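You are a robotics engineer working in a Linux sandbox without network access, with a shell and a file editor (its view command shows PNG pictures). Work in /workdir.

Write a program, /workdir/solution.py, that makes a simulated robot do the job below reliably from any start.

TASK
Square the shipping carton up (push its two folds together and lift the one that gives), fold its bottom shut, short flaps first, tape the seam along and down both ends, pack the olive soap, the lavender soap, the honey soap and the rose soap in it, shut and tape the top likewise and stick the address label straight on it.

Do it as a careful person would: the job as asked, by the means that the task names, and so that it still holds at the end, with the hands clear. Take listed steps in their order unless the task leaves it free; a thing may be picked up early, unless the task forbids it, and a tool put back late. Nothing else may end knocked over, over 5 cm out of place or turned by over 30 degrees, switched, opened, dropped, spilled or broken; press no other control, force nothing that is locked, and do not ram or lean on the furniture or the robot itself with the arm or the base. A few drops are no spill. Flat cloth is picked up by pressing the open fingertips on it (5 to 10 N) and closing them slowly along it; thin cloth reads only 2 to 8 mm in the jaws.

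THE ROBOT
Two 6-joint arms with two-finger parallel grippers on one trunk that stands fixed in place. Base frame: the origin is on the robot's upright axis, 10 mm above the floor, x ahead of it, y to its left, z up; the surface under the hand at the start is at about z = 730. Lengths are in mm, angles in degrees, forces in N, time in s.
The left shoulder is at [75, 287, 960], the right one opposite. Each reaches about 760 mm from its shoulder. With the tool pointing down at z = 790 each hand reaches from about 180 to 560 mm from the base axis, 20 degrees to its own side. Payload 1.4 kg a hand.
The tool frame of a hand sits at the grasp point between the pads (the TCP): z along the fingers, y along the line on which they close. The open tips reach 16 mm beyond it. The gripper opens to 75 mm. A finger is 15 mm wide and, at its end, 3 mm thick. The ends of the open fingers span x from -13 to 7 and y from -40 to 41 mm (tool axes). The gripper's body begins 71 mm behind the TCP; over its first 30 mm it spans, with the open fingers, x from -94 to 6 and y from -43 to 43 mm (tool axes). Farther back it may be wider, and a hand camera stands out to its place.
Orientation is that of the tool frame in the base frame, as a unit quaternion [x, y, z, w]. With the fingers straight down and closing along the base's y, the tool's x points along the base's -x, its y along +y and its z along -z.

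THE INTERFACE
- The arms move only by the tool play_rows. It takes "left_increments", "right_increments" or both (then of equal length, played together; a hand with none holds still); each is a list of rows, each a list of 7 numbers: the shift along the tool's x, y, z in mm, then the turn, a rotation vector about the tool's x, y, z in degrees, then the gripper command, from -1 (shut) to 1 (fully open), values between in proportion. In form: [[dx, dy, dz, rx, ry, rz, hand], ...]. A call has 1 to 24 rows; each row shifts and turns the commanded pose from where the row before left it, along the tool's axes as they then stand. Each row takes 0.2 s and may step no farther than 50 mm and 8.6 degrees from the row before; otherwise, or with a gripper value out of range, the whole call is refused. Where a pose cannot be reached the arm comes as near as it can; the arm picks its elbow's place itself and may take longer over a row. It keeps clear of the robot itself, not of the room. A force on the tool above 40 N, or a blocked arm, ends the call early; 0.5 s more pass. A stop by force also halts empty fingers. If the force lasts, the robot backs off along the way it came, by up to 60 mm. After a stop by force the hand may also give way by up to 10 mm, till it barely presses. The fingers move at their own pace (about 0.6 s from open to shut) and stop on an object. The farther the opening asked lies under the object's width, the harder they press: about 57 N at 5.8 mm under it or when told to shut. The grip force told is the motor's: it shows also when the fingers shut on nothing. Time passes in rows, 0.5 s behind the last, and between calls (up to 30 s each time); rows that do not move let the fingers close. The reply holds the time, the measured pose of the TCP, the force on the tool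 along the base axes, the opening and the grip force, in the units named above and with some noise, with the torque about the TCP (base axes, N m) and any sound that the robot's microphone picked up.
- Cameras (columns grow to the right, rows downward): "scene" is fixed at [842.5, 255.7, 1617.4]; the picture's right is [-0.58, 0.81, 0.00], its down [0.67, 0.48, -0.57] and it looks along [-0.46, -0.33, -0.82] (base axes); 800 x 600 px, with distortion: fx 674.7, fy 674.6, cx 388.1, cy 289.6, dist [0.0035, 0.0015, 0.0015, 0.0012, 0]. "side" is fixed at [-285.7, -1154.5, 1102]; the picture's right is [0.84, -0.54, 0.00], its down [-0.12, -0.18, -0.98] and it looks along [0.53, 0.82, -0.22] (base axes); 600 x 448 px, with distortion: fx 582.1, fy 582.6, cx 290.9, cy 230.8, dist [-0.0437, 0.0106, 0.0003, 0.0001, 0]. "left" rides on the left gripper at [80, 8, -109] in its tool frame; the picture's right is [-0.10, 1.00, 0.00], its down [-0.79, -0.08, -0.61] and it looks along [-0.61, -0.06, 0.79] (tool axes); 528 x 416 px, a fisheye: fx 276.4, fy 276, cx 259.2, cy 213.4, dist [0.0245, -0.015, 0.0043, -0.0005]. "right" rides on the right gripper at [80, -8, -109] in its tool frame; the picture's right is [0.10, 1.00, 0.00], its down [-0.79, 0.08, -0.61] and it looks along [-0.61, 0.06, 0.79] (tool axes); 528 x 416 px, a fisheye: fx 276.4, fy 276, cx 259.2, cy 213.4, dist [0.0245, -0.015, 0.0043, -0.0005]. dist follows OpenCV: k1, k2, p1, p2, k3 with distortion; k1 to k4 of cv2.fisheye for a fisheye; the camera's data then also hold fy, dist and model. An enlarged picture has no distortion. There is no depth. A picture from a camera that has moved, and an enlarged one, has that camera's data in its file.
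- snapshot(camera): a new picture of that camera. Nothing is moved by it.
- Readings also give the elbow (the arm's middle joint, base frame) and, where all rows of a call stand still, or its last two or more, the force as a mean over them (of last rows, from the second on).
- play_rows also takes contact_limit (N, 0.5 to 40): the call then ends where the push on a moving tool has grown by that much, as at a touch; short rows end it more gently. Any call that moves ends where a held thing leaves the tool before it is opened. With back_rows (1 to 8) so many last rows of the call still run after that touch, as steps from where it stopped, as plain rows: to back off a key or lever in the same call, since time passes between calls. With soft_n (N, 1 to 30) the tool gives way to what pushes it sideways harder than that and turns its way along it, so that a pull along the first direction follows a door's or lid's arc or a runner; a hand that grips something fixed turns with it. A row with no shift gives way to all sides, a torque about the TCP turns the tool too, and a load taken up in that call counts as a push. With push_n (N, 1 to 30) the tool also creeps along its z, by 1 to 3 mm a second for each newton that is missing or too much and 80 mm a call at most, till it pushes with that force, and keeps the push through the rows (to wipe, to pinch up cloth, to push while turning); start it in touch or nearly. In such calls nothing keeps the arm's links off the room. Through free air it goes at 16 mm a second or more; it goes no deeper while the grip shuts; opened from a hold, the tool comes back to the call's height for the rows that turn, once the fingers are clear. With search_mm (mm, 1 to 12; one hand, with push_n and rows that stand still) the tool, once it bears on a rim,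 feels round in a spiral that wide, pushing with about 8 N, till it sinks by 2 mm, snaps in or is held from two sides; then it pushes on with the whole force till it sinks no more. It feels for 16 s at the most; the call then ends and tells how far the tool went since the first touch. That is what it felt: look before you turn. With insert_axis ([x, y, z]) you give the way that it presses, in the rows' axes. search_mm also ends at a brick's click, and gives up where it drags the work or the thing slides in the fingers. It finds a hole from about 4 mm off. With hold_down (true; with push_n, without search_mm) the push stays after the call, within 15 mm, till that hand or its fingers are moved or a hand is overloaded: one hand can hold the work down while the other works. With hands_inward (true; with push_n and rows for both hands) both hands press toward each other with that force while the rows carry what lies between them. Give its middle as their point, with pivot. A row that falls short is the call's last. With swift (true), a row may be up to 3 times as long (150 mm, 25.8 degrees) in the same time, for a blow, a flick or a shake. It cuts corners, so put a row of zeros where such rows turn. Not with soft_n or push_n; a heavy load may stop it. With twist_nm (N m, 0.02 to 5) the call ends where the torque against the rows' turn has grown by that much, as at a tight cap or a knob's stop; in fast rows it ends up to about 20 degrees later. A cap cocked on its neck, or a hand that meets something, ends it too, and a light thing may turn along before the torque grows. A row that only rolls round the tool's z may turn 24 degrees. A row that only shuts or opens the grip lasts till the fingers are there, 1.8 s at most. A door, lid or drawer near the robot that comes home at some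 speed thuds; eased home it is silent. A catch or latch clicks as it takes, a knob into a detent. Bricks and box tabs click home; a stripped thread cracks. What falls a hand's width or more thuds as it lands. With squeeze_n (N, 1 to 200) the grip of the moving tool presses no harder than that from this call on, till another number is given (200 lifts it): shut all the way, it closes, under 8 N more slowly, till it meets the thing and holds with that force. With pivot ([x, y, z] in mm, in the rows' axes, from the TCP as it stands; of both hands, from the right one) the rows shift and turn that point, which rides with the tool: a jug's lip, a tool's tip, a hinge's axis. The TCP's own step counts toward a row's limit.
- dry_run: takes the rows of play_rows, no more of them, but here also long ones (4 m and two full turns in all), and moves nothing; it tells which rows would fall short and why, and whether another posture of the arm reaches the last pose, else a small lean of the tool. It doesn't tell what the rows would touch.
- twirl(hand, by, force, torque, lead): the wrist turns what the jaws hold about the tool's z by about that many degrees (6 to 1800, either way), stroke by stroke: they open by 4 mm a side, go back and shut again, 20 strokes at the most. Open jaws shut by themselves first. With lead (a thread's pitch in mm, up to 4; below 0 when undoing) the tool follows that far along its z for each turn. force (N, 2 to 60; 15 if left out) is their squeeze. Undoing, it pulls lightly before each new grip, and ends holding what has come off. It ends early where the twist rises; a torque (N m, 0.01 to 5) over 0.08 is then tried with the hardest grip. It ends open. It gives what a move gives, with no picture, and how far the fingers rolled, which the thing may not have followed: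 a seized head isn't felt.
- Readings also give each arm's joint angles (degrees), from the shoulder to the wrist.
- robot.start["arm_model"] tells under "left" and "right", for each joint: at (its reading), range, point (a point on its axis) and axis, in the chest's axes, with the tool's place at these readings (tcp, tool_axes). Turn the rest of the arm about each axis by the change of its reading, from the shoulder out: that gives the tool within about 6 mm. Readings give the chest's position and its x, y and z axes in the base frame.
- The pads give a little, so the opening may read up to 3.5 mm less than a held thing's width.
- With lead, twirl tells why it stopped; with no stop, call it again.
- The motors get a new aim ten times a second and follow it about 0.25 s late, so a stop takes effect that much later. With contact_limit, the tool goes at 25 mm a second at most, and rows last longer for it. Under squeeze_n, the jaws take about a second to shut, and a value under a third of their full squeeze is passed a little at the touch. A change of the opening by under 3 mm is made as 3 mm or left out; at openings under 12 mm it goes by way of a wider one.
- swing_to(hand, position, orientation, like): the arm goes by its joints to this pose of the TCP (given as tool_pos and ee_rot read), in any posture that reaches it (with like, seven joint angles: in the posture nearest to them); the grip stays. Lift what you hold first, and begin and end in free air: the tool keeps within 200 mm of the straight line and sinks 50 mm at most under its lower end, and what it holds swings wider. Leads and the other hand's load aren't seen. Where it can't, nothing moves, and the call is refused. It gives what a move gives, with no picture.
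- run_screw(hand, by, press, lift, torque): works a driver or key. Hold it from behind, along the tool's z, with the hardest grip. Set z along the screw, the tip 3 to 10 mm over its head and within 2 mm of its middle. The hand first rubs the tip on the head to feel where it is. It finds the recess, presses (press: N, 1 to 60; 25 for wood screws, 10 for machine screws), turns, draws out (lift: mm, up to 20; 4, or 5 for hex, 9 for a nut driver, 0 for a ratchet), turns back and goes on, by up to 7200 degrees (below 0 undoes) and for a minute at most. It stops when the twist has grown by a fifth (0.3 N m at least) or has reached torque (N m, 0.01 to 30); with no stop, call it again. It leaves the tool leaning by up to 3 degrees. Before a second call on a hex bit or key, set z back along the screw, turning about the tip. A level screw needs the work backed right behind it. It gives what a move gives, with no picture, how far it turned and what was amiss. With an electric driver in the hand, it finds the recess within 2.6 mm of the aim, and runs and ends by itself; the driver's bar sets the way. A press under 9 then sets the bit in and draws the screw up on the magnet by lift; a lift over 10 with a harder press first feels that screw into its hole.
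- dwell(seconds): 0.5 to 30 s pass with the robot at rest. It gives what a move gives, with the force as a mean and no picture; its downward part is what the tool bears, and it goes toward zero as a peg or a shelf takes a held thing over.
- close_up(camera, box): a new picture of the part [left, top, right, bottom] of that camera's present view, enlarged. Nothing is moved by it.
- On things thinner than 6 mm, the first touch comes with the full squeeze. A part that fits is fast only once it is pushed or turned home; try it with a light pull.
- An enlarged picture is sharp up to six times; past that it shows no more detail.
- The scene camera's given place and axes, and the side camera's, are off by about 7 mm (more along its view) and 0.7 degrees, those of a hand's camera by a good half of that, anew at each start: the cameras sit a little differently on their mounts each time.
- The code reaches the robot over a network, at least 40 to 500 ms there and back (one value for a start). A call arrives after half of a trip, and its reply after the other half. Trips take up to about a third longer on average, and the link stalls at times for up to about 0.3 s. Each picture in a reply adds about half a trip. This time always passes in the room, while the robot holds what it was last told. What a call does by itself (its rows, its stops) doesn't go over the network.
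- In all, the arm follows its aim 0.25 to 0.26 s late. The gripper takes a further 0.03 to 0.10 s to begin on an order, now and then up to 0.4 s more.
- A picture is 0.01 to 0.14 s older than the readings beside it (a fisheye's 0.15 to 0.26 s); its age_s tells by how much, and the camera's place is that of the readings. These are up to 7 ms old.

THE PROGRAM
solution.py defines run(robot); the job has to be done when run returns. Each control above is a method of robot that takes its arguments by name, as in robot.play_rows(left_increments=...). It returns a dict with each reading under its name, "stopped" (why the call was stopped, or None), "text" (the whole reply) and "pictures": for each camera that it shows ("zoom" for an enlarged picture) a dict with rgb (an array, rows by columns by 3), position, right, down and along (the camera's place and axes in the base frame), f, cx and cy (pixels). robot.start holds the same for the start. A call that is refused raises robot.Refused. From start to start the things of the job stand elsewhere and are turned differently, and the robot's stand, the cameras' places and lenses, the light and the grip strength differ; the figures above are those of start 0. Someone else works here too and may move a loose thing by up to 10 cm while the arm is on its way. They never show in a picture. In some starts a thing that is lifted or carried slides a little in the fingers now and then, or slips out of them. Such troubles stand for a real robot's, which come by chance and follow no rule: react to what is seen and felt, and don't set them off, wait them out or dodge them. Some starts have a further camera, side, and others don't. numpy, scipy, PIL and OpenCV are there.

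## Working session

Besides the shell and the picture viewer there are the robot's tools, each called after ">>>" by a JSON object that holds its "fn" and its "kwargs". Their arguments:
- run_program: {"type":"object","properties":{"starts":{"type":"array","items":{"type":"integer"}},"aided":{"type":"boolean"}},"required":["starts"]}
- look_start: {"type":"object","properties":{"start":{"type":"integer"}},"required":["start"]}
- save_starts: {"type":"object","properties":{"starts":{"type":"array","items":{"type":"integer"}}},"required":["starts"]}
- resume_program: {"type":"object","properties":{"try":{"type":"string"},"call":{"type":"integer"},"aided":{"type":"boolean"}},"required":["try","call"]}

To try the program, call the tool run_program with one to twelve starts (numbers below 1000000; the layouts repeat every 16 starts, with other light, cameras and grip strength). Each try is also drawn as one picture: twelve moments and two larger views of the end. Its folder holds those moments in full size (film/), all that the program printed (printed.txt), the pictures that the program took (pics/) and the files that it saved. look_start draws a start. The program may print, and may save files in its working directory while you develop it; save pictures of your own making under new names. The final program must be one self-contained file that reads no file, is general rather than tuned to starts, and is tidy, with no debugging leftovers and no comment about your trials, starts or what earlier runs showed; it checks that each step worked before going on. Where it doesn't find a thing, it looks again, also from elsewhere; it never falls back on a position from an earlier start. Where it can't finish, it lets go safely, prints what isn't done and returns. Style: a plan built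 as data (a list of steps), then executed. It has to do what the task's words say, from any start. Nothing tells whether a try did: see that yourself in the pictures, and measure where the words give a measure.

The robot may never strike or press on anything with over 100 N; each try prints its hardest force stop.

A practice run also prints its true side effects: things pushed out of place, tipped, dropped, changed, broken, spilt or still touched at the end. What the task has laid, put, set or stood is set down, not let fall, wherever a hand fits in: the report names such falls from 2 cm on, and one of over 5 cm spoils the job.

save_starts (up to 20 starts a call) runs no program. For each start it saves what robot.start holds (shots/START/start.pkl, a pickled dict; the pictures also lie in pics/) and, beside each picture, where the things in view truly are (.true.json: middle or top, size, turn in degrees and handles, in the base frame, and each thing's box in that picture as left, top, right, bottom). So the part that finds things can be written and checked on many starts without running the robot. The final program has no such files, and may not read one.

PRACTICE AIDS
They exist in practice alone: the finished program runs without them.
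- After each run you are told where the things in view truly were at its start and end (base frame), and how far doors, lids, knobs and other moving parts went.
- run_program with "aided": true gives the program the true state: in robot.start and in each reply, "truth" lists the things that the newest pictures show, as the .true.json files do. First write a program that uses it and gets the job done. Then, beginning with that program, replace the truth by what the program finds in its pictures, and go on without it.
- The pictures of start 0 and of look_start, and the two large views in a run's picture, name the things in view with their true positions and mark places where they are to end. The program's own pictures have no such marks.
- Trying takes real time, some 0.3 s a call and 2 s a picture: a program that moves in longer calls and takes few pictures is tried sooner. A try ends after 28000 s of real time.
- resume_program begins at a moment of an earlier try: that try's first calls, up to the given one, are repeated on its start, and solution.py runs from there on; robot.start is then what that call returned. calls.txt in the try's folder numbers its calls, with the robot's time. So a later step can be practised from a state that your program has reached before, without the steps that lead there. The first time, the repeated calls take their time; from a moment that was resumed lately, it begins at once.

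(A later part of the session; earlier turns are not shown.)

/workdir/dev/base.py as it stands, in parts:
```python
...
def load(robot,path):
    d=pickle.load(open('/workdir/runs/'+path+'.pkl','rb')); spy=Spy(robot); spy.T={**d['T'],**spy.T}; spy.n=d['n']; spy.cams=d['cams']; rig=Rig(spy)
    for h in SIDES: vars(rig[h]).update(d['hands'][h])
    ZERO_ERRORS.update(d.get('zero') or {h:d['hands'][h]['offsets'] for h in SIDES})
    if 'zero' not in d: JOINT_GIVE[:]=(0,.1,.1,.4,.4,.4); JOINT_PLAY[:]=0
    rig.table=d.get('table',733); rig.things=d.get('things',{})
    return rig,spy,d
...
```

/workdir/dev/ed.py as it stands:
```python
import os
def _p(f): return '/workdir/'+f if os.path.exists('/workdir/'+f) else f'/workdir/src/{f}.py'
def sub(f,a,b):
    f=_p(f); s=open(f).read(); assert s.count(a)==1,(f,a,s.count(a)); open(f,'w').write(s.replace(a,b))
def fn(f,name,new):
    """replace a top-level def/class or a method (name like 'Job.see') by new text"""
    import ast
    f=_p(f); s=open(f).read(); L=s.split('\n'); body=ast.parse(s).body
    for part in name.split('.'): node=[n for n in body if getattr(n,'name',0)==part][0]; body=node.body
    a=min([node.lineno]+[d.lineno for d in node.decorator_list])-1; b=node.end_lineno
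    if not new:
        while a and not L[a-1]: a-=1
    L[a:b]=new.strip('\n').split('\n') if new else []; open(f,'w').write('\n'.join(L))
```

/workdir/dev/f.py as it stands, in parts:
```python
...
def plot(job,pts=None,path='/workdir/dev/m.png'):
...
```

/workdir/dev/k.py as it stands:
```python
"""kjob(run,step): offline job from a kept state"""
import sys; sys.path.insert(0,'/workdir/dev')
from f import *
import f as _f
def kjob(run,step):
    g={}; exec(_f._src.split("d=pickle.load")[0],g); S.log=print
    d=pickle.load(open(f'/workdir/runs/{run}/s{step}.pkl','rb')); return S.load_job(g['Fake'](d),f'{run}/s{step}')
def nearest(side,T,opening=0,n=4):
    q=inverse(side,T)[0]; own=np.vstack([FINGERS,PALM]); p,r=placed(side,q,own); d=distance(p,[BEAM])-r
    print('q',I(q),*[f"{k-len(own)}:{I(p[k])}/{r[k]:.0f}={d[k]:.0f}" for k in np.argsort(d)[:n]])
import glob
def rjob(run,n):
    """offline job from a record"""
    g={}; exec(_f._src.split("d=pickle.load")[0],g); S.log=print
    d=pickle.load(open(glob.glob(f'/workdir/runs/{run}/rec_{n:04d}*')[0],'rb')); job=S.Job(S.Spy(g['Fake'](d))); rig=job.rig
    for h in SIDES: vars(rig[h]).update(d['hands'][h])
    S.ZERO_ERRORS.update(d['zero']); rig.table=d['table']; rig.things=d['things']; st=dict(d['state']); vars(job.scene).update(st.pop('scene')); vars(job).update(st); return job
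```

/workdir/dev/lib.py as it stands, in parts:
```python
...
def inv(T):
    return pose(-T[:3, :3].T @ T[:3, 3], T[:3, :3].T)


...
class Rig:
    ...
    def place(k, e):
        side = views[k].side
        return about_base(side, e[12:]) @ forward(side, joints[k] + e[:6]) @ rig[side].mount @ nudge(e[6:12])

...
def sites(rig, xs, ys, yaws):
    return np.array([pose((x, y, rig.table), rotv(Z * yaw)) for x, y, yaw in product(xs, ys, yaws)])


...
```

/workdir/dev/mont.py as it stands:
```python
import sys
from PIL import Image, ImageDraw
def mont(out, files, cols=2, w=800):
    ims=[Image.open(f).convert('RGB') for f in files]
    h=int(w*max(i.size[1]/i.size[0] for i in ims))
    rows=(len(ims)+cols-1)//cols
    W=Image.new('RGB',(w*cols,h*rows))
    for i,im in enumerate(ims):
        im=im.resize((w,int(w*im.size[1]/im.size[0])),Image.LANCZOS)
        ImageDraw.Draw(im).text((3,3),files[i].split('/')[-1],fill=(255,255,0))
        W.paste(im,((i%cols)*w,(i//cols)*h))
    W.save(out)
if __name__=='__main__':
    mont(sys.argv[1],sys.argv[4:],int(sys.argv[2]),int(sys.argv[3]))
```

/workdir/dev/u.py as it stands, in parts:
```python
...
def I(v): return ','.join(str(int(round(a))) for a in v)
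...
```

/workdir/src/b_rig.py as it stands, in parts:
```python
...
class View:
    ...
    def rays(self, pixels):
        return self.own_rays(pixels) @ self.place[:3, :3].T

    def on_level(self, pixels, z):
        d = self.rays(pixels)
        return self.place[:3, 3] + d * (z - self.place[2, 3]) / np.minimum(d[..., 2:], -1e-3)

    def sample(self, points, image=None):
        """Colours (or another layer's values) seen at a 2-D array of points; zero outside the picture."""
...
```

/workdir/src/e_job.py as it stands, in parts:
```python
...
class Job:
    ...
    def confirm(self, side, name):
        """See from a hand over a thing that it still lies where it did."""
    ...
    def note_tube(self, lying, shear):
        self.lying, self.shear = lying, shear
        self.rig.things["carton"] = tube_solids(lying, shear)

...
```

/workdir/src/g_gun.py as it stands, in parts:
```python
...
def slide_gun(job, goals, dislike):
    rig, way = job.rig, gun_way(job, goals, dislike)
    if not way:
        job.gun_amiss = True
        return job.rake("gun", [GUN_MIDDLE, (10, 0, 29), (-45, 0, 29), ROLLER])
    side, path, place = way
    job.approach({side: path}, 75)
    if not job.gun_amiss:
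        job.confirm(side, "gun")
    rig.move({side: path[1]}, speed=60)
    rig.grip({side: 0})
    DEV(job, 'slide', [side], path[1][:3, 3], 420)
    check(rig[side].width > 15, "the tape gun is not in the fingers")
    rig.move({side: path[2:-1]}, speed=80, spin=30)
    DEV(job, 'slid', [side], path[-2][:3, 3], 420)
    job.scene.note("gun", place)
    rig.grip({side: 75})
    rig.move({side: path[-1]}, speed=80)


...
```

View /workdir/dev/m.png

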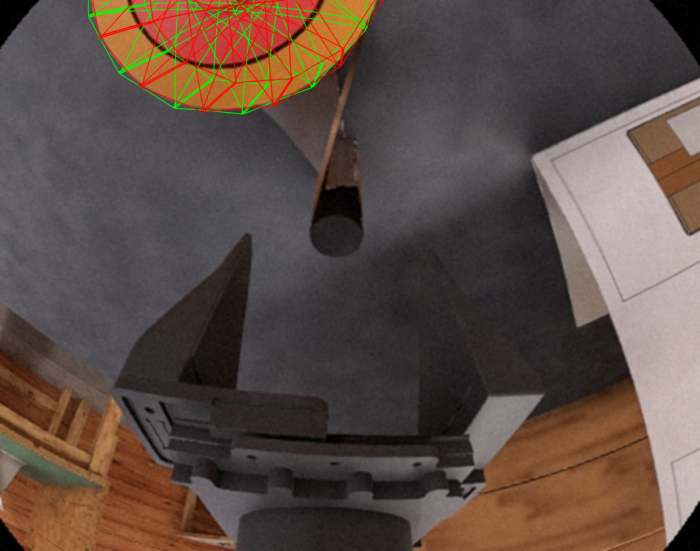

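```bash
cd /workdir; python3 - <<'E'
import sys; sys.path.insert(0,'dev')
from ed import *
sub('src/g_gun.py','''    if not job.gun_amiss:
        job.confirm(side, "gun")''','''    if not job.gun_amiss and (inv(job.scene["gun"]) @ path[1])[0, 3] < 100:  # from farther forward its handle does not show
        job.confirm(side, "gun")''')
sub('src/b_rig.py','''    def on_level(self, pixels, z):
        d = self.rays(pixels)
        return self.place[:3, 3] + d * (z - self.place[2, 3]) / np.minimum(d[..., 2:], -1e-3)

''','')
E
cut -c1-170 runs/080_start116/log.txt | grep -v "roller\|heard: rip\|brace\|held" | head -150; ls runs/080_start116/*.png | xargs -n1 basename | tr '\n' ' '
```

```text
#0 [0] 0s find the things
#1 [59] 60s choose where to work
  site shut 450,-180 -52 d 2
  site turn 455,-190 -86 d 1
  site pack 365,-140 -146 d 3
  site square 380,-20 -72 d 26
#2 [60] 91s move the soaps out of the way
  [63] olive r d 2,1,0 q 98/0
  shift olive l -> 380,270 0
  [67] olive l d 0,-1,0 q 96/2
  [80] honey l d 1,-1,0 q 97/0
  shift honey l -> 400,390 -30
  [83] honey l d 3,1,0 q 95/2
#3 [93] 170s look at the flat carton
  [96] carton r 354,-89,-93 d -4,-2,-2 a 2 true [2.0] q 89/3
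#4 [97] 177s slide the flat carton within reach
  [109] carton r 362,-33,-91 d 10,-24,-20 a 2 true [2.0] q 92/1
  [113] carton l 362,-34,-91 d 1,0,0 a 2 true [2.0] q 89/2
  [125] carton r 362,-33,-89 d 7,-22,-18 a 2 true [2.0] q 80/1
  [137] carton r 365,-31,-87 d 6,-19,-16 a 2 true [2.0] q 80/1
  [149] carton r 368,-30,-83 d 6,-15,-12 a 2 true [2.0] q 82/1
  [161] carton r 370,-29,-81 d 6,-13,-10 a 2 true [2.0] q 82/1
  [173] carton r 372,-29,-80 d 6,-11,-9 a 2 true [2.0] q 81/1
  [185] carton r 374,-27,-79 d 5,-9,-8 a 2 true [2.0] q 82/1
TROUBLE [185] the flat carton does not follow the fingers @
  [193] carton r 375,-28,-79 d 1,1,0 a 2 true [2.0] q 87/1
  [205] carton r 375,-25,-78 d 4,-6,-7 a 2 true [2.0] q 82/1
  [217] carton r 376,-25,-77 d 3,-6,-5 a 2 true [2.0] q 83/1
#5 [218] 410s square the carton up
   lift 2 r 250,-2,9 F 3,4,-1 l -121,-3,1 felt 0.1
   lift 2 r 246,-2,11 F 9,0,0 l -119,-4,2 felt 0.1
   lift 10 r 244,-3,30 F 10,1,-1 l -119,-4,2 felt 0.1
   lift 12 r 239,-4,36 F 19,1,1 l -117,-4,3 felt 0.1
   lift 20 r 238,-2,56 F 7,0,0 l -119,-3,2 felt 0.1
   lift 35 r 224,0,88 F 3,-1,0 l -120,-3,1 felt 0.1
[236] pressed |r 387,-85,927 e-5,-7,3 2d F-2,-5,12 M-50,-10,-4 w75.0
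[240] bent |r 368,4,887 e-3,1,3 0d F0,-1,11 M-36,-11,0 w74.6
  [247] carton l 374,-23,-77 d -2,-1,0 a 92 true [89.6] q 87/2
#6 [248] 468s stand the carton bottom up
[255] pinched |r 327,-9,969 e-3,1,-3 1d F-1,-2,0 M13,-9,0 w2.7
  [263] carton r 309,-36,-75 d -2,3,1 a 0,0,0,0 true -0,0,0,0 sh 86/87 q 75/3
#7 [264] 501s bring the carton before the hands
[270] towed |l 352,-184,994 e-7,3,-5 1d F-2,4,-2 M-4,11,-2 w2.6
  [278] carton l 451,-186,-52 d 6,-3,0 a 0,0,-2,0 true 0,0,-0,0 sh 86/86 q 73/4
#8 [279] 534s fold the first short bottom flap
   lag 10
[285] short |r 487,-235,905 e3,1,5 2d F-4,0,3 M-6,0,-1 w0.0
  [291] carton r 452,-185,-53 d -1,1,0 a 72,0,0,0 true 68,-1,-0,0 sh 88/87 q 73/2
#9 [292] 562s fold the second short bottom flap
   lag 10
[297] short |r 417,-133,903 e3,5,2 1d F3,0,4 M-2,-9,1 w0.0
  [303] carton r 449,-181,-52 d -5,0,1 a 72,0,80,-1 true 68,-1,70,0 sh 88/88 q 82/1
#10 [304] 589s fold the long bottom flaps
   aside 30,10,20 22
  [320] carton r 456,-190,-53 d 12,0,-1 a 90,0,90,90 true 90,-1,90,90 sh 88/89 q 66/1
  [332] carton l 455,-194,-56 d 3,-3,-3 a 88,54,88,52 true 88,51,88,53 sh 88/89 q 81/4
#11 [333] 653s tape the bottom
  [337] gun r d 3,1,0 q 96/1
  slide r 359,-478,776 0,0,19 at 31,0,31 tilt 27
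  [342] gun r d 0,-1,0 q 65/1
[344] slide |r 361,-507,784 e4,-1,4 1d F-1,0,3 M29,19,-2 w21.9
[346] slid |r 305,-513,784 e8,-2,4 2d F4,-2,5 M21,28,-8 w21.8
  [352] gun r d 2,-4,1 q 97/1
  [356] gun r d 0,0,0 q 85/0
   hold 19 -2,2,28
  [385] heard: snap
  [399] gun r d 8,-7,3 q 90/0
  [403] carton r 453,-190,-55 d -4,1,1 a 90,90,90,90 true 90,90,90,90 sh 88/89 q 87/2
  orange 84,82,82,80,74,67,55,41,27,14,6
  orange 84,82,82,80,74,67,55,41,27,14,6
#12 [411] 810s roll the carton onto its side
[418] clasp |l 390,-70,869 e-13,13,-15 5d F-5,12,2 M9,2,3 w0.0 |r 405,-314,868 e21,-26,-10 11d F4,-13,1 M-8,-3,0 w0.0
  [425] carton l 453,-195,-87 d 5,-2,-1 a 90,90,90,90 true 90,90,90,90 sh 88/89 q 86/1
[431] clasp |l 484,-69,891 e-1,21,-22 8d F-5,13,1 M9,-4,16 w0.0 |r 489,-309,898 e7,-23,-11 9d F-5,-10,2 M-17,-2,8 w0.0
  [438] carton l 467,-195,-87 d 1,-3,-1 a 90,90,90,90 true ?,90,?,? sh 90/89 q 85/4
  orange -4,-3,-3
  orange 4,1,1
#13 [443] 881s stand the carton on its bottom
[451] pinched |r 459,-201,951 e2,2,3 1d F-2,-1,1 M17,-6,-2 w2.6
  [459] carton r 400,-200,-88 d 2,2,0 a 0,0,0,0 true -0,-0,1,1 sh 90/89 q 88/3
  orange 0,0,0
  orange 5,-2,-1
#14 [464] 930s bring the carton near the soaps
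[470] towed |r 316,-78,928 e-3,0,-4 1d F-1,-2,-2 M7,3,7 w2.6
  [478] carton r 364,-138,-145 d 0,-2,1 a 0,0,0,0 true -0,-0,1,-0 sh 90/89 q 87/1
#15 [479] 961s pack soap 1 of 4
  [482] olive l d 3,-2,-1 q 96/0
  berth 19,16,8 11
  [486] olive l d 0,0,0 q 97/1
  [500] carton l 363,-143,-143 d 4,3,2 a 0,0,0,0 true -0,-0,1,-0 sh 90/89 q 76/9
#16 [501] 1004s pack soap 2 of 4
  [504] lavender l d -1,0,0 q 92/0
  berth 19,-20,12 13
  [507] lavender l d 102,7,2 q 82/0
TROUBLE [507] the lavender has been moved @pack>carry_soap>hover>confirm
  [515] carton r 364,-140,-145 d -2,-1,-1 a 0,0,4,-2 true -0,-0,1,-0 sh 90/89 q 83/1
  [519] carton l 363,-144,-144 d 3,2,1 a 0,0,0,0 true -0,-0,1,-0 sh 90/89 q 83/2
  [522] lavender l d -1,1,-1 q 97/1
  [525] lavender l d 1,1,0 q 96/1
  berth 19,-20,12 13
  [529] lavender l d -1,-1,0 q 98/0
  [542] carton r 364,-140,-145 d -3,-3,-1 a 0,-2,2,-2 true -0,-0,1,-0 sh 90/89 q 84/1
  [546] carton l 363,-144,-143 d 3,2,2 a 0,0,0,0 true -0,-0,1,-0 sh 90/89 q 83/2
  [549] lavender l d -14,1,-5 q 96/1
  [552] lavender l d -1,0,0 q 96/1
  berth 19,-20,12 13
  [556] lavender l d 2,-1,0 q 98/0
  [569] carton l 362,-142,-144 d 0,-2,-1 a 0,0,0,0 true -0,-0,1,-0 sh 90/89 q 71/4
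#17 [570] 1124s pack soap 3 of 4
  [573] honey l d -2,-1,0 q 98/0
  berth 19,20,8 10
  [576] honey l d 1,0,0 q 98/0
  [589] carton l 363,-142,-144 d 0,0,0 a 0,0,0,0 true -0,-0,1,-0 sh 90/89 q 67/9
  [592] carton l 362,-143,-144 d 1,0,-1 a 0,0,0,0 true -0,-0,1,-0 sh 90/89 q 69/6
#18 [593] 1165s pack soap 4 of 4
  [596] rose l d 3,-1,1 q 97/0
  berth 19,-20,8 9
  [599] rose l d -1,1,-1 q 97/0
  [613] carton l 360,-143,-144 d 1,-1,0 a 0,0,0,0 true -0,-0,1,-0 sh 90/89 q 73/3
#19 [614] 1202s bring the carton back before the hands
[620] towed |r 364,-204,909 e-4,-5,-2 2d F3,0,-2 M-3,2,-24 w2.7
  [629] carton r 443,-182,-53 d -3,-7,-1 a 0,0,0,0 true -0,-0,1,1 sh 90/89 q 72/2
#20 [630] 1230s fold the first short top flap
   lag 7
[635] short |r 472,-228,844 e1,1,7 1d F-6,2,9 M-1,8,-1 w0.0
  [641] carton r 444,-184,-53 d 2,-1,0 a 56,0,0,0 true 57,-0,1,1 sh 90/89 q 72/3
#21 [642] 1252s fold the second short top flap
   lag 9
[647] short |r 414,-137,844 e6,2,7 2d F5,-3,8 M-17,-9,2 w0.0
  [653] carton r 442,-182,-53 d -2,0,0 a 56,0,52,0 true 57,-0,57,1 sh 90/89 q 80/1
#22 [654] 1277s fold the long top flaps
   aside 30,-10,20 20
  [670] carton r 442,-182,-53 d 0,0,-1 a 90,0,90,90 true 90,-0,90,90 sh 90/89 q 80/1
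  [681] carton l 443,-183,-53 d 2,0,0 a 88,52,88,52 true 88,50,88,52 sh 90/89 q 88/2
#23 [682] 1334s tape the top
  [686] gun r d -1,2,-1 q 96/1
  [690] gun r d 1,-1,0 q 82/0
   hold 22 -1,2,31
  [719] heard: snap
  [733] gun r d -1,2,0 q 77/0
  [737] carton r 442,-183,-54 d -1,-1,-1 a 90,90,90,90 true 90,90,90,90 sh 90/89 q 87/1
  orange 84,83,83,83,81,80,75,69,58,43
  orange 84,83,83,83,81,80,75,69,58,43
#24 [745] 1459s stick the label on
  [748] label l d -73,45,0 q 50/11
  [751] label r d -46,35,-84 q 55/36
  weak label 0.29 0.03
TROUBLE [769] the label is not to be seen @stick_label>peel_label>clear_feeder>see
  [777] carton r 442,-182,-54 d 0,1,0 a 90,72,90,68 true 90,90,90,90 sh 90/89 q 93/2
  [780] label l d -52,47,89 q 59/23
000_scene_leave.png 001_scene_leave.png 002_scene_fail.png 003_scene_bent.png 004_scene_pinched.png 005_scene_towed.png 006_scene_short.png 007_scene_short.png 008_scene_wedge.png 009_scene_near55.png 010_scene_both.png 011_scene_slide.png 012_scene_slid.png 013_scene_roll.png 014_scene_roll.png 015_scene_roll.png 016_scene_clasp.png 017_scene_clasp.png 018_scene_pinched.png 019_scene_towed.png 020_scene_leave.png 021_scene_fail.png 022_scene_fail.png 023_scene_leave.png 024_scene_leave.png 025_scene_leave.png 026_scene_towed.png 027_scene_short.png 028_scene_short.png 029_scene_wedge.png 030_scene_near55.png 031_scene_both.png 032_scene_roll.png 033_scene_roll.png 034_scene_roll.png 035_scene_fail.png 036_scene_fail.png 037_scene_fail.png 038_scene_fail.png film.png 
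```

```bash
cd /workdir/dev; cat > tr.py <<'E'
"""tr.py RUN name: true places of a thing through the records, when changed"""
from u import *
import sys
last=None
for p in sorted(glob.glob(f'/workdir/runs/{sys.argv[1]}/rec_*.pkl')):
    d=pickle.load(open(p,'rb'))
    now=[(n,I(t['centre']),t['yaw'],t.get('tilt')) for n,t in d['allT'].items() if sys.argv[2] in n and 'centre' in t]
    if now!=last: print(os.path.basename(p)[4:-4],*now)
    last=now
E
python3 tr.py 080_start116 label; cat ../src/j_label.py
```

```text
0058_survey ('address label', '498,149,822', -89.0, 0) ('label feeder', '536,150,785', -89.0, 0)
0247_carton ('address label', '501,150,829', -91.0, 26) ('label feeder', '536,150,785', -89.0, 0)
0263_carton ('address label', '464,177,791', -51.0, 70) ('label feeder', '536,150,785', -89.0, 0)
0613_carton ('address label', '454,180,748', 1.0, 1) ('label feeder', '536,150,785', -89.0, 0)


# ---------------------------------------------------------------- the label

LABEL_TIP = vec(-28, 0, 0)  # where the fingertips hold it, from its middle
PINCHES = np.array(list(product(range(-45, 46, 15), (1, -1), (5, 15, 25, 35))))  # skew, way, dip
LABEL_BALLS = np.array([(x, y, 0, 18) for x in (-25, 0, 25) for y in (-15, 15)], float)
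SHEET = block(HERE, (-45, -30, -0.5), (45, 30, 0.5))
DABBING = ON_TOP[::3]
DABS = [(x, y * (-1)**k) for k, x in enumerate((36, 12, -12, -36)) for y in (-20, 0, 20)]
LABEL_SPOTS = np.array([turn(Z, way) @ shift(x, y) for way, x, y in product((0, 180), (-25, 0), (-38, 38))])


def label_grasp(skew, way, dip):
    """The tool on the label's free end, one finger above and one below it."""
    return touching(LABEL_TIP, rotv(Z * skew) @ axes(X * cs(dip) - Z * sn(dip), way * Z))


def peel_ways(feeder):
    """For each pinch, the way to the label's free end and off the feeder with it."""
    stops = feeder @ np.array([shift(x, 0, 75 + z) for x, z in ((-50, 0), (0, 0), (-80, 8), (-90, 50))])
    return np.array([stops @ label_grasp(*pinch) for pinch in PINCHES])


def lay_ways(top):
    """For each pinch and spot, the way that lays the label on the carton, its far end first, and leaves it."""
    stops = top @ LABEL_SPOTS[:, None] @ [shift(x, 0, z) for x, z in ((14, 80), (14, 42), (4, 24), (0, 4), (-30, 8), (-45, 50))]
    return np.array([stops @ label_grasp(skew, way, 32) for skew, way, _ in PINCHES])


def label_ways(job, box):
    """The hand that takes the label, its ways off the feeder and onto the carton, and where the label is to lie."""
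    rig, top = job.rig, box @ shift(0, 0, job.rim + 4)
    peels, lays = peel_ways(job.scene["label"]), lay_ways(top)
    room = Room(rig.table, rig.solids("label", "carton") + carton_solids(box, job.rim, job.flaps))
    marks = np.array([np.minimum(room.ease(side, peels, 30)[:, None], Room(rig.table, rig.solids("carton"))
                                 .ease(side, np.concatenate(lays), 12).reshape(lays.shape[:2])) for side in SIDES])
    check(marks.max() > 8, "no hand has a clear way to the label")
    dislike = np.abs(PINCHES) @ (0.1, 0, 0.1)
    side, k, spot = np.unravel_index(np.where(marks < 8, -999, marks - dislike[:, None]).argmax(), marks.shape)
    if box is job.box: log('  label', SIDES[side], PINCHES[k], spot, round(marks[side, k, spot]))
    return SIDES[side], peels[k], lays[k, spot], top @ LABEL_SPOTS[spot]


def clear_feeder(job):
    """Slide the shut carton aside where it blocks the way to the label."""
    rig = job.rig
    job.see("label")
    with suppress(Trouble):
        label_ways(job, job.box)
        return
    boxes = sites(rig, range(340, 501, 20), range(-380, 121, 25), range(-100, -49, 10))
    feeder = [block(job.scene["label"], (-300, -60, 0), (0, 60, 75))]
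    dislike = (wanting(np.min([space(rig, [blend(job.box, box, s) for box in boxes], BOX_BODY) for s in (0.5, 1)], axis=0), 12, 40)
               + wanting(job.scene.inland(carried(boxes, BOX_BODY)).min(1), 0, 30)
               + 2 * wanting(distance(carried(boxes, BOX_BODY), feeder).min(1), -30, 50)
               + np.linalg.norm((boxes - job.box)[:, :2] * (100, 100, 0, 1), axis=(1, 2)) / 40)

    def rehearse(box):
        label_ways(job, box)
        clasp_ways(rig, *shove_way(job.box, box, job.rim))

    site = first_workable(boxes, dislike, rehearse, "label the carton")
    clasp(job, *shove_way(job.box, site, job.rim))
    job.box = site
    job.see_carton()


def label_slip(job, side, seat):
    """See, by the other hand's camera, how far the label has slid and turned in the fingers."""
    flat, across = job.rig[side].pose @ seat, unit(np.cross(Z, seat[2, :3]))
    droop, views = 4 - math.degrees(math.asin(seat[2, 2])), []

    def sheet(values):
        return apply(flat @ turn(across, values[3], LABEL_TIP) @ slid(pose(LABEL_TIP), values), corners(SHEET) - LABEL_TIP)

    for _ in range(3):
        view = job.watch([OTHER[side]], sheet((30, 0, 0, droop)), 66, 280, views, 0.5 * flat[:3, 0])
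        views.append(view)
        values, shown, amiss = fit([view], [[evidence(view, paper_look)]], lambda v: [[sheet(v)]], (0, 0, 0, droop),
                                   (3, 3, 4, 5), stiffness=vec(3, 3, 20, 1))
        record(job, 'seat', [view], flat=flat, across=across, got=values)
        log('  label slip', I(values), round(droop), round(shown, 2), round(amiss, 2))
        if shown > 0.25 and amiss < 0.15:
            return slid(pose(LABEL_TIP), values) @ pose(-LABEL_TIP)
    view = job.watch([OTHER[side]], apply(job.scene["label"], corners(LABEL[0])), 68, 330)
    if settle([view], [([evidence(view, paper_look)], LABEL)], job.scene["label"])[1] > 0.6:
        job.rig[side].release()
        raise Trouble("the label has stayed on the feeder")
    return HERE


def dab_ways(spot, places):
    """A fingertip's poses over the label and at some places on it, for many attitudes of the hand."""
    return spot @ np.array([shift(*places[0], 50)] + [shift(x, y) for x, y in places]) @ DABBING[:, None]


def pin_label(job, side, spot):
    """Hold the laid end of the label down; tells the pose from which the hand came."""
    rig = job.rig
    over, on = rig.room(side, "carton").choose(side, dab_ways(spot, [(28, 0)]), "the label", dislike=30 * DABBING[:, 2, 2])
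    rig.grip({side: 0})
    rig.travel(side, over)
    rig.move({side: on}, speed=40)
    rig.move({side: on}, push={side: (-4 * Z, TIP)})
    return over


def peel_label(job):
    """Draw the label off the feeder; tells the hand, the label's pose in it, and its way and spot on the carton."""
    rig = job.rig
    clear_feeder(job)
    side, peel, lay, spot = label_ways(job, job.box)
    job.approach({side: peel}, 30)
    rig.move({side: peel[1]}, speed=50)
    rig.grip({side: 0})
    DEV(job, 'shut', [side], peel[1][:3, 3], 260)
    rig.move({side: peel[2:]}, speed=40)
    rig[side].take("label", inv(label_grasp(0, 1, 0)), 0, (0, 0, 0), LABEL_BALLS)
    return side, inv(peel[1]) @ job.scene["label"] @ shift(0, 0, 75), inv(spot) @ lay, inv(job.box) @ spot


def stick_label(job):
    """Lay the label on the carton and draw the fingers out from under it."""
    rig = job.rig
    if job.label is not None:
        return
    if not any(rig[side].holds for side in SIDES):
        job.peeled = peel_label(job)
    side, seat, lay, spot = job.peeled
    spot, other = job.box @ spot, OTHER[side]
    lay = spot @ inv(label_slip(job, side, seat)) @ lay
    job.free(other, lay)
    rig.travel(side, lay[0])
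    rig.move({side: lay[1:4]}, speed=40)
    rig[side].release()
    job.label, away = spot, {side: lay[5]}
    with suppress(Trouble):
        away[other] = pin_label(job, other, spot)
    DEV(job, 'laid', (), spot[:3, 3], 260)
    rig.grip({side: 12})
    rig.move({side: lay[4]}, speed=30)
    rig.ease_off(*SIDES)
    rig.move(away, speed=60)


def see_label(job):
    """Find the label on the carton."""
    view = job.watch(SIDES, apply(job.label, corners(SHEET)), 70, 280)
    job.label, shown, _ = settle([view], [([evidence(view, paper_look)], [SHEET])], job.label)
    record(job, 'stuck', [view]); log('  stuck', rel(job.box, job.label), round(shown, 2))
    check(shown > 0.6, "the label is not on the carton")


def smooth_label(job):
    rig = job.rig
    see_label(job)
    ways = dab_ways(job.label, DABS)
    side, k = job.either_hand(ways[:, (0, 1, -1)], "the label", 0, 30 * DABBING[:, 2, 2])
    job.approach({side: ways[k]}, 0)
    rig.move({side: [shift(0, 0, up) @ T for T in ways[k, 1:] for up in (10, 0, 0, 0, 0, 10)]}, speed=120,
             push={side: (np.outer((0, 0, 4, 4, 0, 0) * len(DABS), -Z), TIP)})
    rig.move({side: shift(0, 0, 50) @ ways[k, -1]})
    see_label(job)
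    check(abs(wrap(heading((inv(job.box) @ job.label)[:, 0]), 180)) < 8, "the label is not straight")
```

```bash
cd /workdir; cat src/eb_square.py; cd dev; cat > t38.py <<'E'
from k import *
job=kjob('080_start116',4); rig=job.rig
a=plot(job); job.note_tube(job.sites['square'],2); b=plot(job)
cv2.imwrite('m.png',np.hstack([a,b]))
E
python3 t38.py; grep -h "site square" ../runs/07[38]*/log.txt ../runs/080*/log.txt | awk '{print $3,$4,$6,$7}' | tr '\n' ';'
```

```text
# ---------------------------------------------------------------- squaring the carton up

FLAT_BODY = lattice((-111, -121, 0), (261, 121, 10))
TUBE_BODY = lattice((-114, -121, 0), (114, 121, 158))
BOX_BODY = lattice((-114, -79, 0), (114, 79, 170))
ON_TOP = fingertips(Z, 25)
LIFT = ((2, 2), (10, 2), (10, 10), (16, 12), (8, 20), (4, 35), (2, 50), (2, 70), (2, 90))  # push, wall's angle
BEND = (97, 105, 115, 125, 133)
TUBE_HALF, BOX_HALF = 121, 85  # half the lying carton's depth, with its bottom open and shut


def leaning(out, tilt, across, stops, pitches):
    """Ways along some x and z of a fingertip that closes across a fold, the hand leaning away from the carton."""
    return np.array([[touching(vec(x, 0, z), rotv(X * pitch) @ axes(-out * sn(tilt) - Z * cs(tilt), way * out), (0, way * across, 16))
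                      for x, z in stops] for pitch in pitches for way in (1, -1)])


def leaning_dislike(ways):
    return 20 * np.abs(ways[:, 0, 1, 2])


def lift_ways(shear):
    """The outer one of the open fingers comes down beside the fold and leads it round."""
    x, z = 120 + 150 * cs(shear), 150 * sn(shear) - 5
    return leaning(X, 20, 39, [(x, z + 60), (x, z + 14), (x, z), (x - 3, z + 9 - 6 * sn(shear))]
                   + [(102 + 150 * cs(a), 4 + 150 * sn(a)) for a in (*(max(a, shear) for _, a in LIFT), *BEND)], (0, -8, 8))


HOLD_WAYS = leaning(-X, 28, 3, ((-135, 60), (-124, 14), (-124, 0), (-118, 1)), (0, -8, 8, 16))
LIFT_WAYS = lift_ways(2)


def tipped(angle, back, half=TUBE_HALF):
    """The lying carton on its way up onto its far end, drawn back so that it comes to stand short of where it lay."""
    return shift(0, -(half + 79 + back) * step(angle, 20, 60), 0) @ turn(X, -angle, (0, half, 0))


def stand_ways(half):
    """Ways to hook the upper long flap, pinch it and bring it up; where each leaves the carton; how much it is disliked."""
    stops = [(0, 65, 0, 36), (0, 65, 12, -12), (10, 65, 20, -12), (13, 65, 13, -12), (17, 65, 5, -12), (20, 65, 0, -12)]
    stops += [(a, 90 - a, 0, -12) for a in range(30, 91, 10)] + [(90, 0, 0, 36)]  # carton's angle, hand's tilt, the edge in its axes
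    for pitch, way, place, back in product(range(-45, 46, 9), (1, -1), (0, -25, 25), (0, 35, 70)):
        path = np.array([touching(apply(tipped(a, back, half), (place, -half, 156)),
                                  axes(Y * sn(tilt) - Z * cs(tilt), way * Y) @ rotv(Y * pitch), (-8, -way * across, deep))
                         for a, tilt, across, deep in stops])
        standing = block(shift(0, -back, 0), (-114, -79, 0), (114, 79, 2 * half))
        if (distance(apply(path[-2], PALM[:, :3]), [standing]) - PALM[:, 3]).min() > 10:
            yield path, shift(0, -back, 0), abs(pitch) / 7 + abs(place) / 8 + back / 35


STAND_WAYS = {half: [np.array(part) for part in zip(*stand_ways(half))] for half in (TUBE_HALF, BOX_HALF)}


def stand_way(job, lying, half, without=()):
    ways, ends, dislike = STAND_WAYS[half]
    overhang = -job.scene.inland(carried(lying @ ends, BOX_BODY)).min(1)
    side, k = job.either_hand(lying @ ways[:, (0, 1, 5, 9, 12, 13)], "the upper flap", 45,
                              dislike + 30 * step(overhang, -10, 40), without)
    return side, lying @ ways[k], lying @ ends[k]


def dragged(start, end, share):
    """The flat carton on its way from one pose to another, turning about its middle."""
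    return blend(start @ shift(75), end @ shift(75), share) @ shift(-75)


def drag_way(rig, side, start, end, places):
    """The easiest way for a fingertip that presses on the flat carton while it goes from one pose to another."""
    presses = np.concatenate([shift(x, y, 8 + min(5, (x + 110) / 30)) @ ON_TOP[::5] for x, y in product(places, (0, -35, 35))])
    stops = [shift(0, 0, 45) @ start] + [dragged(start, end, s) for s in np.linspace(0, 1, 5)] + [shift(0, 0, 45) @ end]
    return Room(rig.table, rig.solids("carton"), push=-6 * Z).choose(
        side, stops @ presses[:, None], "the flat carton", judged=(1, 3, 5), dislike=30 * presses[:, 2, 2] - np.abs(presses[:, 0, 3] - 75) / 40)


def drag_ways(rig, start, site):
    """Both hands' ways as far toward the site as they can go; else one hand's, which brings the carton nearer to the other."""
    for share in (1.06, 0.6, 0.3):
        with suppress(Trouble):
            return {side: drag_way(rig, side, start, dragged(start, site, share), places)
                    for side, places in zip(SIDES, ((-60, -10), (210, 160)))}
    side = min(SIDES, key=lambda side: from_base(side, start @ shift(75)))
    nearer = pose(70 * unit((400, -50, rig.table) - apply(start, (75, 0, 0)))) @ start
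    return {side: drag_way(rig, side, start, nearer, (75,))}


def drag_flat(job):
    """Slide the flat carton, under the fingertips, to where it is to be squared up."""
    rig, site = job.rig, job.sites["square"]
    for allowed in np.linspace(1, 1.6, 7):
        gap, angle = apart(job.lying, site)
        if job.shear > 20 or gap < 15 * allowed and angle < 5 * allowed:
            return
        paths = drag_ways(rig, job.lying, site)
        job.approach(paths, 0)
        rig.move({side: path[1] for side, path in paths.items()}, speed=50)
        for part in (1, slice(2, -1)):
            rig.move({side: path[part] for side, path in paths.items()}, speed=60, spin=20,
                     push={side: (-6 * Z, TIP) for side in paths})
        rig.ease_off(*paths)
        rig.move({side: path[-1] for side, path in paths.items()})
        side, path = paths.popitem()
        job.note_tube(path[-2] @ inv(path[1]) @ job.lying, 2)
        job.see_carton()
    raise Trouble("the flat carton does not follow the fingers")


def square_up(job):
    """Push the two folds together, lift the one that gives, and take it well past upright, so that it springs back square."""
    if job.shear > 76:
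        return
    if job.attempt:
        drag_flat(job)
    rig, lying, flat = job.rig, job.lying, job.shear < 15
    room, along = Room(rig.table, rig.solids("carton")), lying[:3, 0]
    hold = room.choose("left", lying @ HOLD_WAYS, "the fold", dislike=leaning_dislike(HOLD_WAYS))
    lift = room.choose("right", lying @ lift_ways(2 if flat else job.shear), "the fold", 75, dislike=leaning_dislike(LIFT_WAYS))
    finger = vec(0, 39 * np.sign(lift[0][:3, 1] @ along), 16)
    job.approach({"left": hold, "right": lift}, {"left": 0, "right": 75})
    rig.move({"left": hold[1], "right": lift[1]}, speed=80)
    hold = shift(0, 0, rig.feel_table("left", hold[2])) @ hold
    rig.move({"left": hold[3]}, speed=20)
    if flat:
        lift = shift(0, 0, rig.feel_table("right", lift[2]) + job.fold_level) @ lift
    rig.move({"right": lift[3]}, speed=20)
    for T, (force, angle) in zip(lift[4:], LIFT):
        force = force if flat or angle > job.shear else 2
        rig.move({"left": hold[3], "right": T}, speed=50,
                 push={"left": (0.7 * force * along - 6 * Z, TIP), "right": (-force * along, TIP)})
        log_lift(job, lift, angle)
        slipped = flat and angle < 12 and (apply(T, finger) - apply(rig["right"].pose, finger)) @ along > 28
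        job.fold_level -= 2.5 * slipped
        check(not slipped, "the finger has slipped over the fold")
    bend = lift[-len(BEND):]
    weight = {"right": (-5 * Z, finger)}  # keeps the carton from sliding
    rig.move({"right": bend[0]}, speed=30, push=weight)
    show(rig, 'pressed', 'right')
    rig.move({"left": hold[1::-1]})
    job.note_tube(lying, 97)
    job.free("left", bend)
    rig.move({"right": bend}, speed=50, push=weight)
    rig.rest(2.0)
    DEV(job, 'bent', 'right')
    rig.move({"right": [*shift(0, 0, 3) @ bend[::-1], shift(0, 0, 70) @ bend[0]]}, speed=70)
    job.note_tube(lying, 85)
    job.free("right")
    job.see_carton(["left"])
    job.fold_level += 1.5
    check(job.shear > 76, "the carton does not stay square" if job.shear > 15 else "the fold has not given")


def lift_flap(job, lying, half):
    """Stand the lying carton up by its upper flap; tells where it should then be."""
    rig = job.rig
    side, path, box = stand_way(job, lying, half)
    job.approach({side: path}, 45)
    rig.move({side: path[1:3]}, speed=60)
    for T, opening in zip(path[3:], (30, 15, 0)):
        rig[side].opening = opening
        rig.move({side: T}, speed=60, squeeze_n=200)
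    DEV(job, 'pinched', [side])
    check(rig[side].width > 1, "the flap is not in the fingers")
    rig.move({side: path[6:-1]}, speed=100)
    rig.grip({side: 30})
    rig.move({side: path[-1]})
    return box


def stand_up(job):
    """Stand the squared carton on its top flaps."""
    if job.box is None:
        job.box, job.rim = lift_flap(job, job.lying, TUBE_HALF), RIM_BOTTOM_UP
        job.see_carton()
395,40 -96 23 ;440,0 -80 3 ;380,-20 -72 26 ;425,-180 -96 7 ;455,-120 -88 1 ;455,0 -104 6 ;425,-100 -80 3 ;485,-60 -96 7 ;425,-20 -72 12 ;425,-100 -88 8 ;425,-160 -96 7 ;455,-120 -88 1 ;410,-20 -72 7 ;410,-120 -88 10 ;410,-60 -88 11 ;410,-80 -80 18 ;485,-40 -80 17 ;425,-100 -88 10 ;395,-40 -80 18 ;425,-140 -88 4 ;440,-20 -80 3 ;395,-260 -104 22 ;395,-40 -80 19 ;440,-20 -80 3 ;395,-160 -88 19 ;380,-20 -72 26 ;425,-140 -96 9 ;410,-40 -72 6 ;455,0 -104 6 ;425,-100 -80 3 ;485,-80 -96 7 ;395,-100 -88 19 ;425,-20 -72 11 ;
```

View /workdir/dev/m.png

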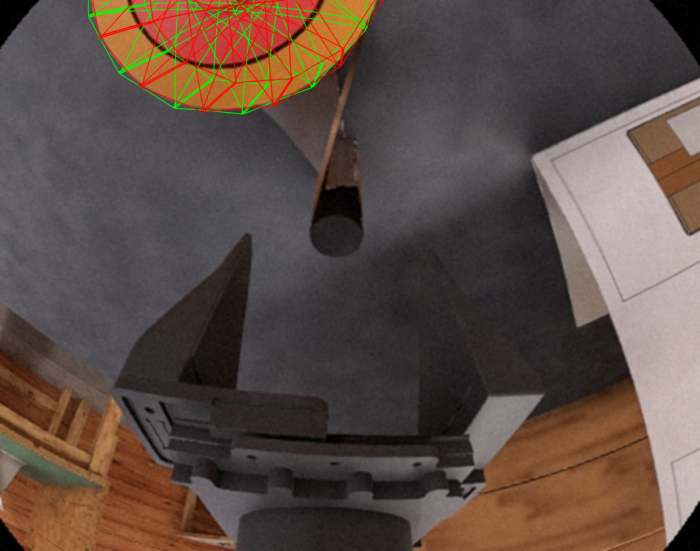

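```bash
cd /workdir; cp /tmp/m.png dev/m2.png; python3 dev/mont.py dev/m.png 2 560 runs/080_start116/002_scene_fail.png runs/080_start116/003_scene_bent.png; for D in runs/07[38]_* runs/080_*; do echo $D $(sed -n '/^#4 /,/^#5 /p' $D/log.txt | grep carton.*true | awk '{print $6}'); done | cut -c6-
```

```text
073_start80 19,0,0
073_start82 15,5,-2
073_start84 13,-10,-8 12,-6,-4
073_start85 18,-3,0
073_start86 12,11,1
073_start89 -7,1,1
073_start91 20,0,0
073_start92 8,8,0
073_start94 10,-27,-12 2,-6,-2
073_start95 19,0,2
078_start101 14,2,-2
078_start102 9,6,2
078_start103 10,-5,-5
078_start104 19,-6,-1
078_start106 30,-1,-4 9,-1,-1
078_start109 17,4,2
078_start110 15,1,-1
078_start111 12,2,0
078_start96 19,-7,-1
078_start97 10,-4,-1
078_start98 10,2,0
078_start99 -5,10,2
080_start112 17,-3,0
080_start114 16,7,-2
080_start115 20,8,1 10,18,-3
080_start116 10,-24,-20 1,0,0 7,-22,-18 6,-19,-16 6,-15,-12 6,-13,-10 6,-11,-9 5,-9,-8 1,1,0 4,-6,-7 3,-6,-5
080_start117 16,1,-1
080_start119 10,-6,-4
080_start121 -11,2,3
080_start123 16,-2,0
080_start124 1,11,-1
080_start125 8,2,2
080_start126 16,-28,-13 1,-6,-3
080_start127
```

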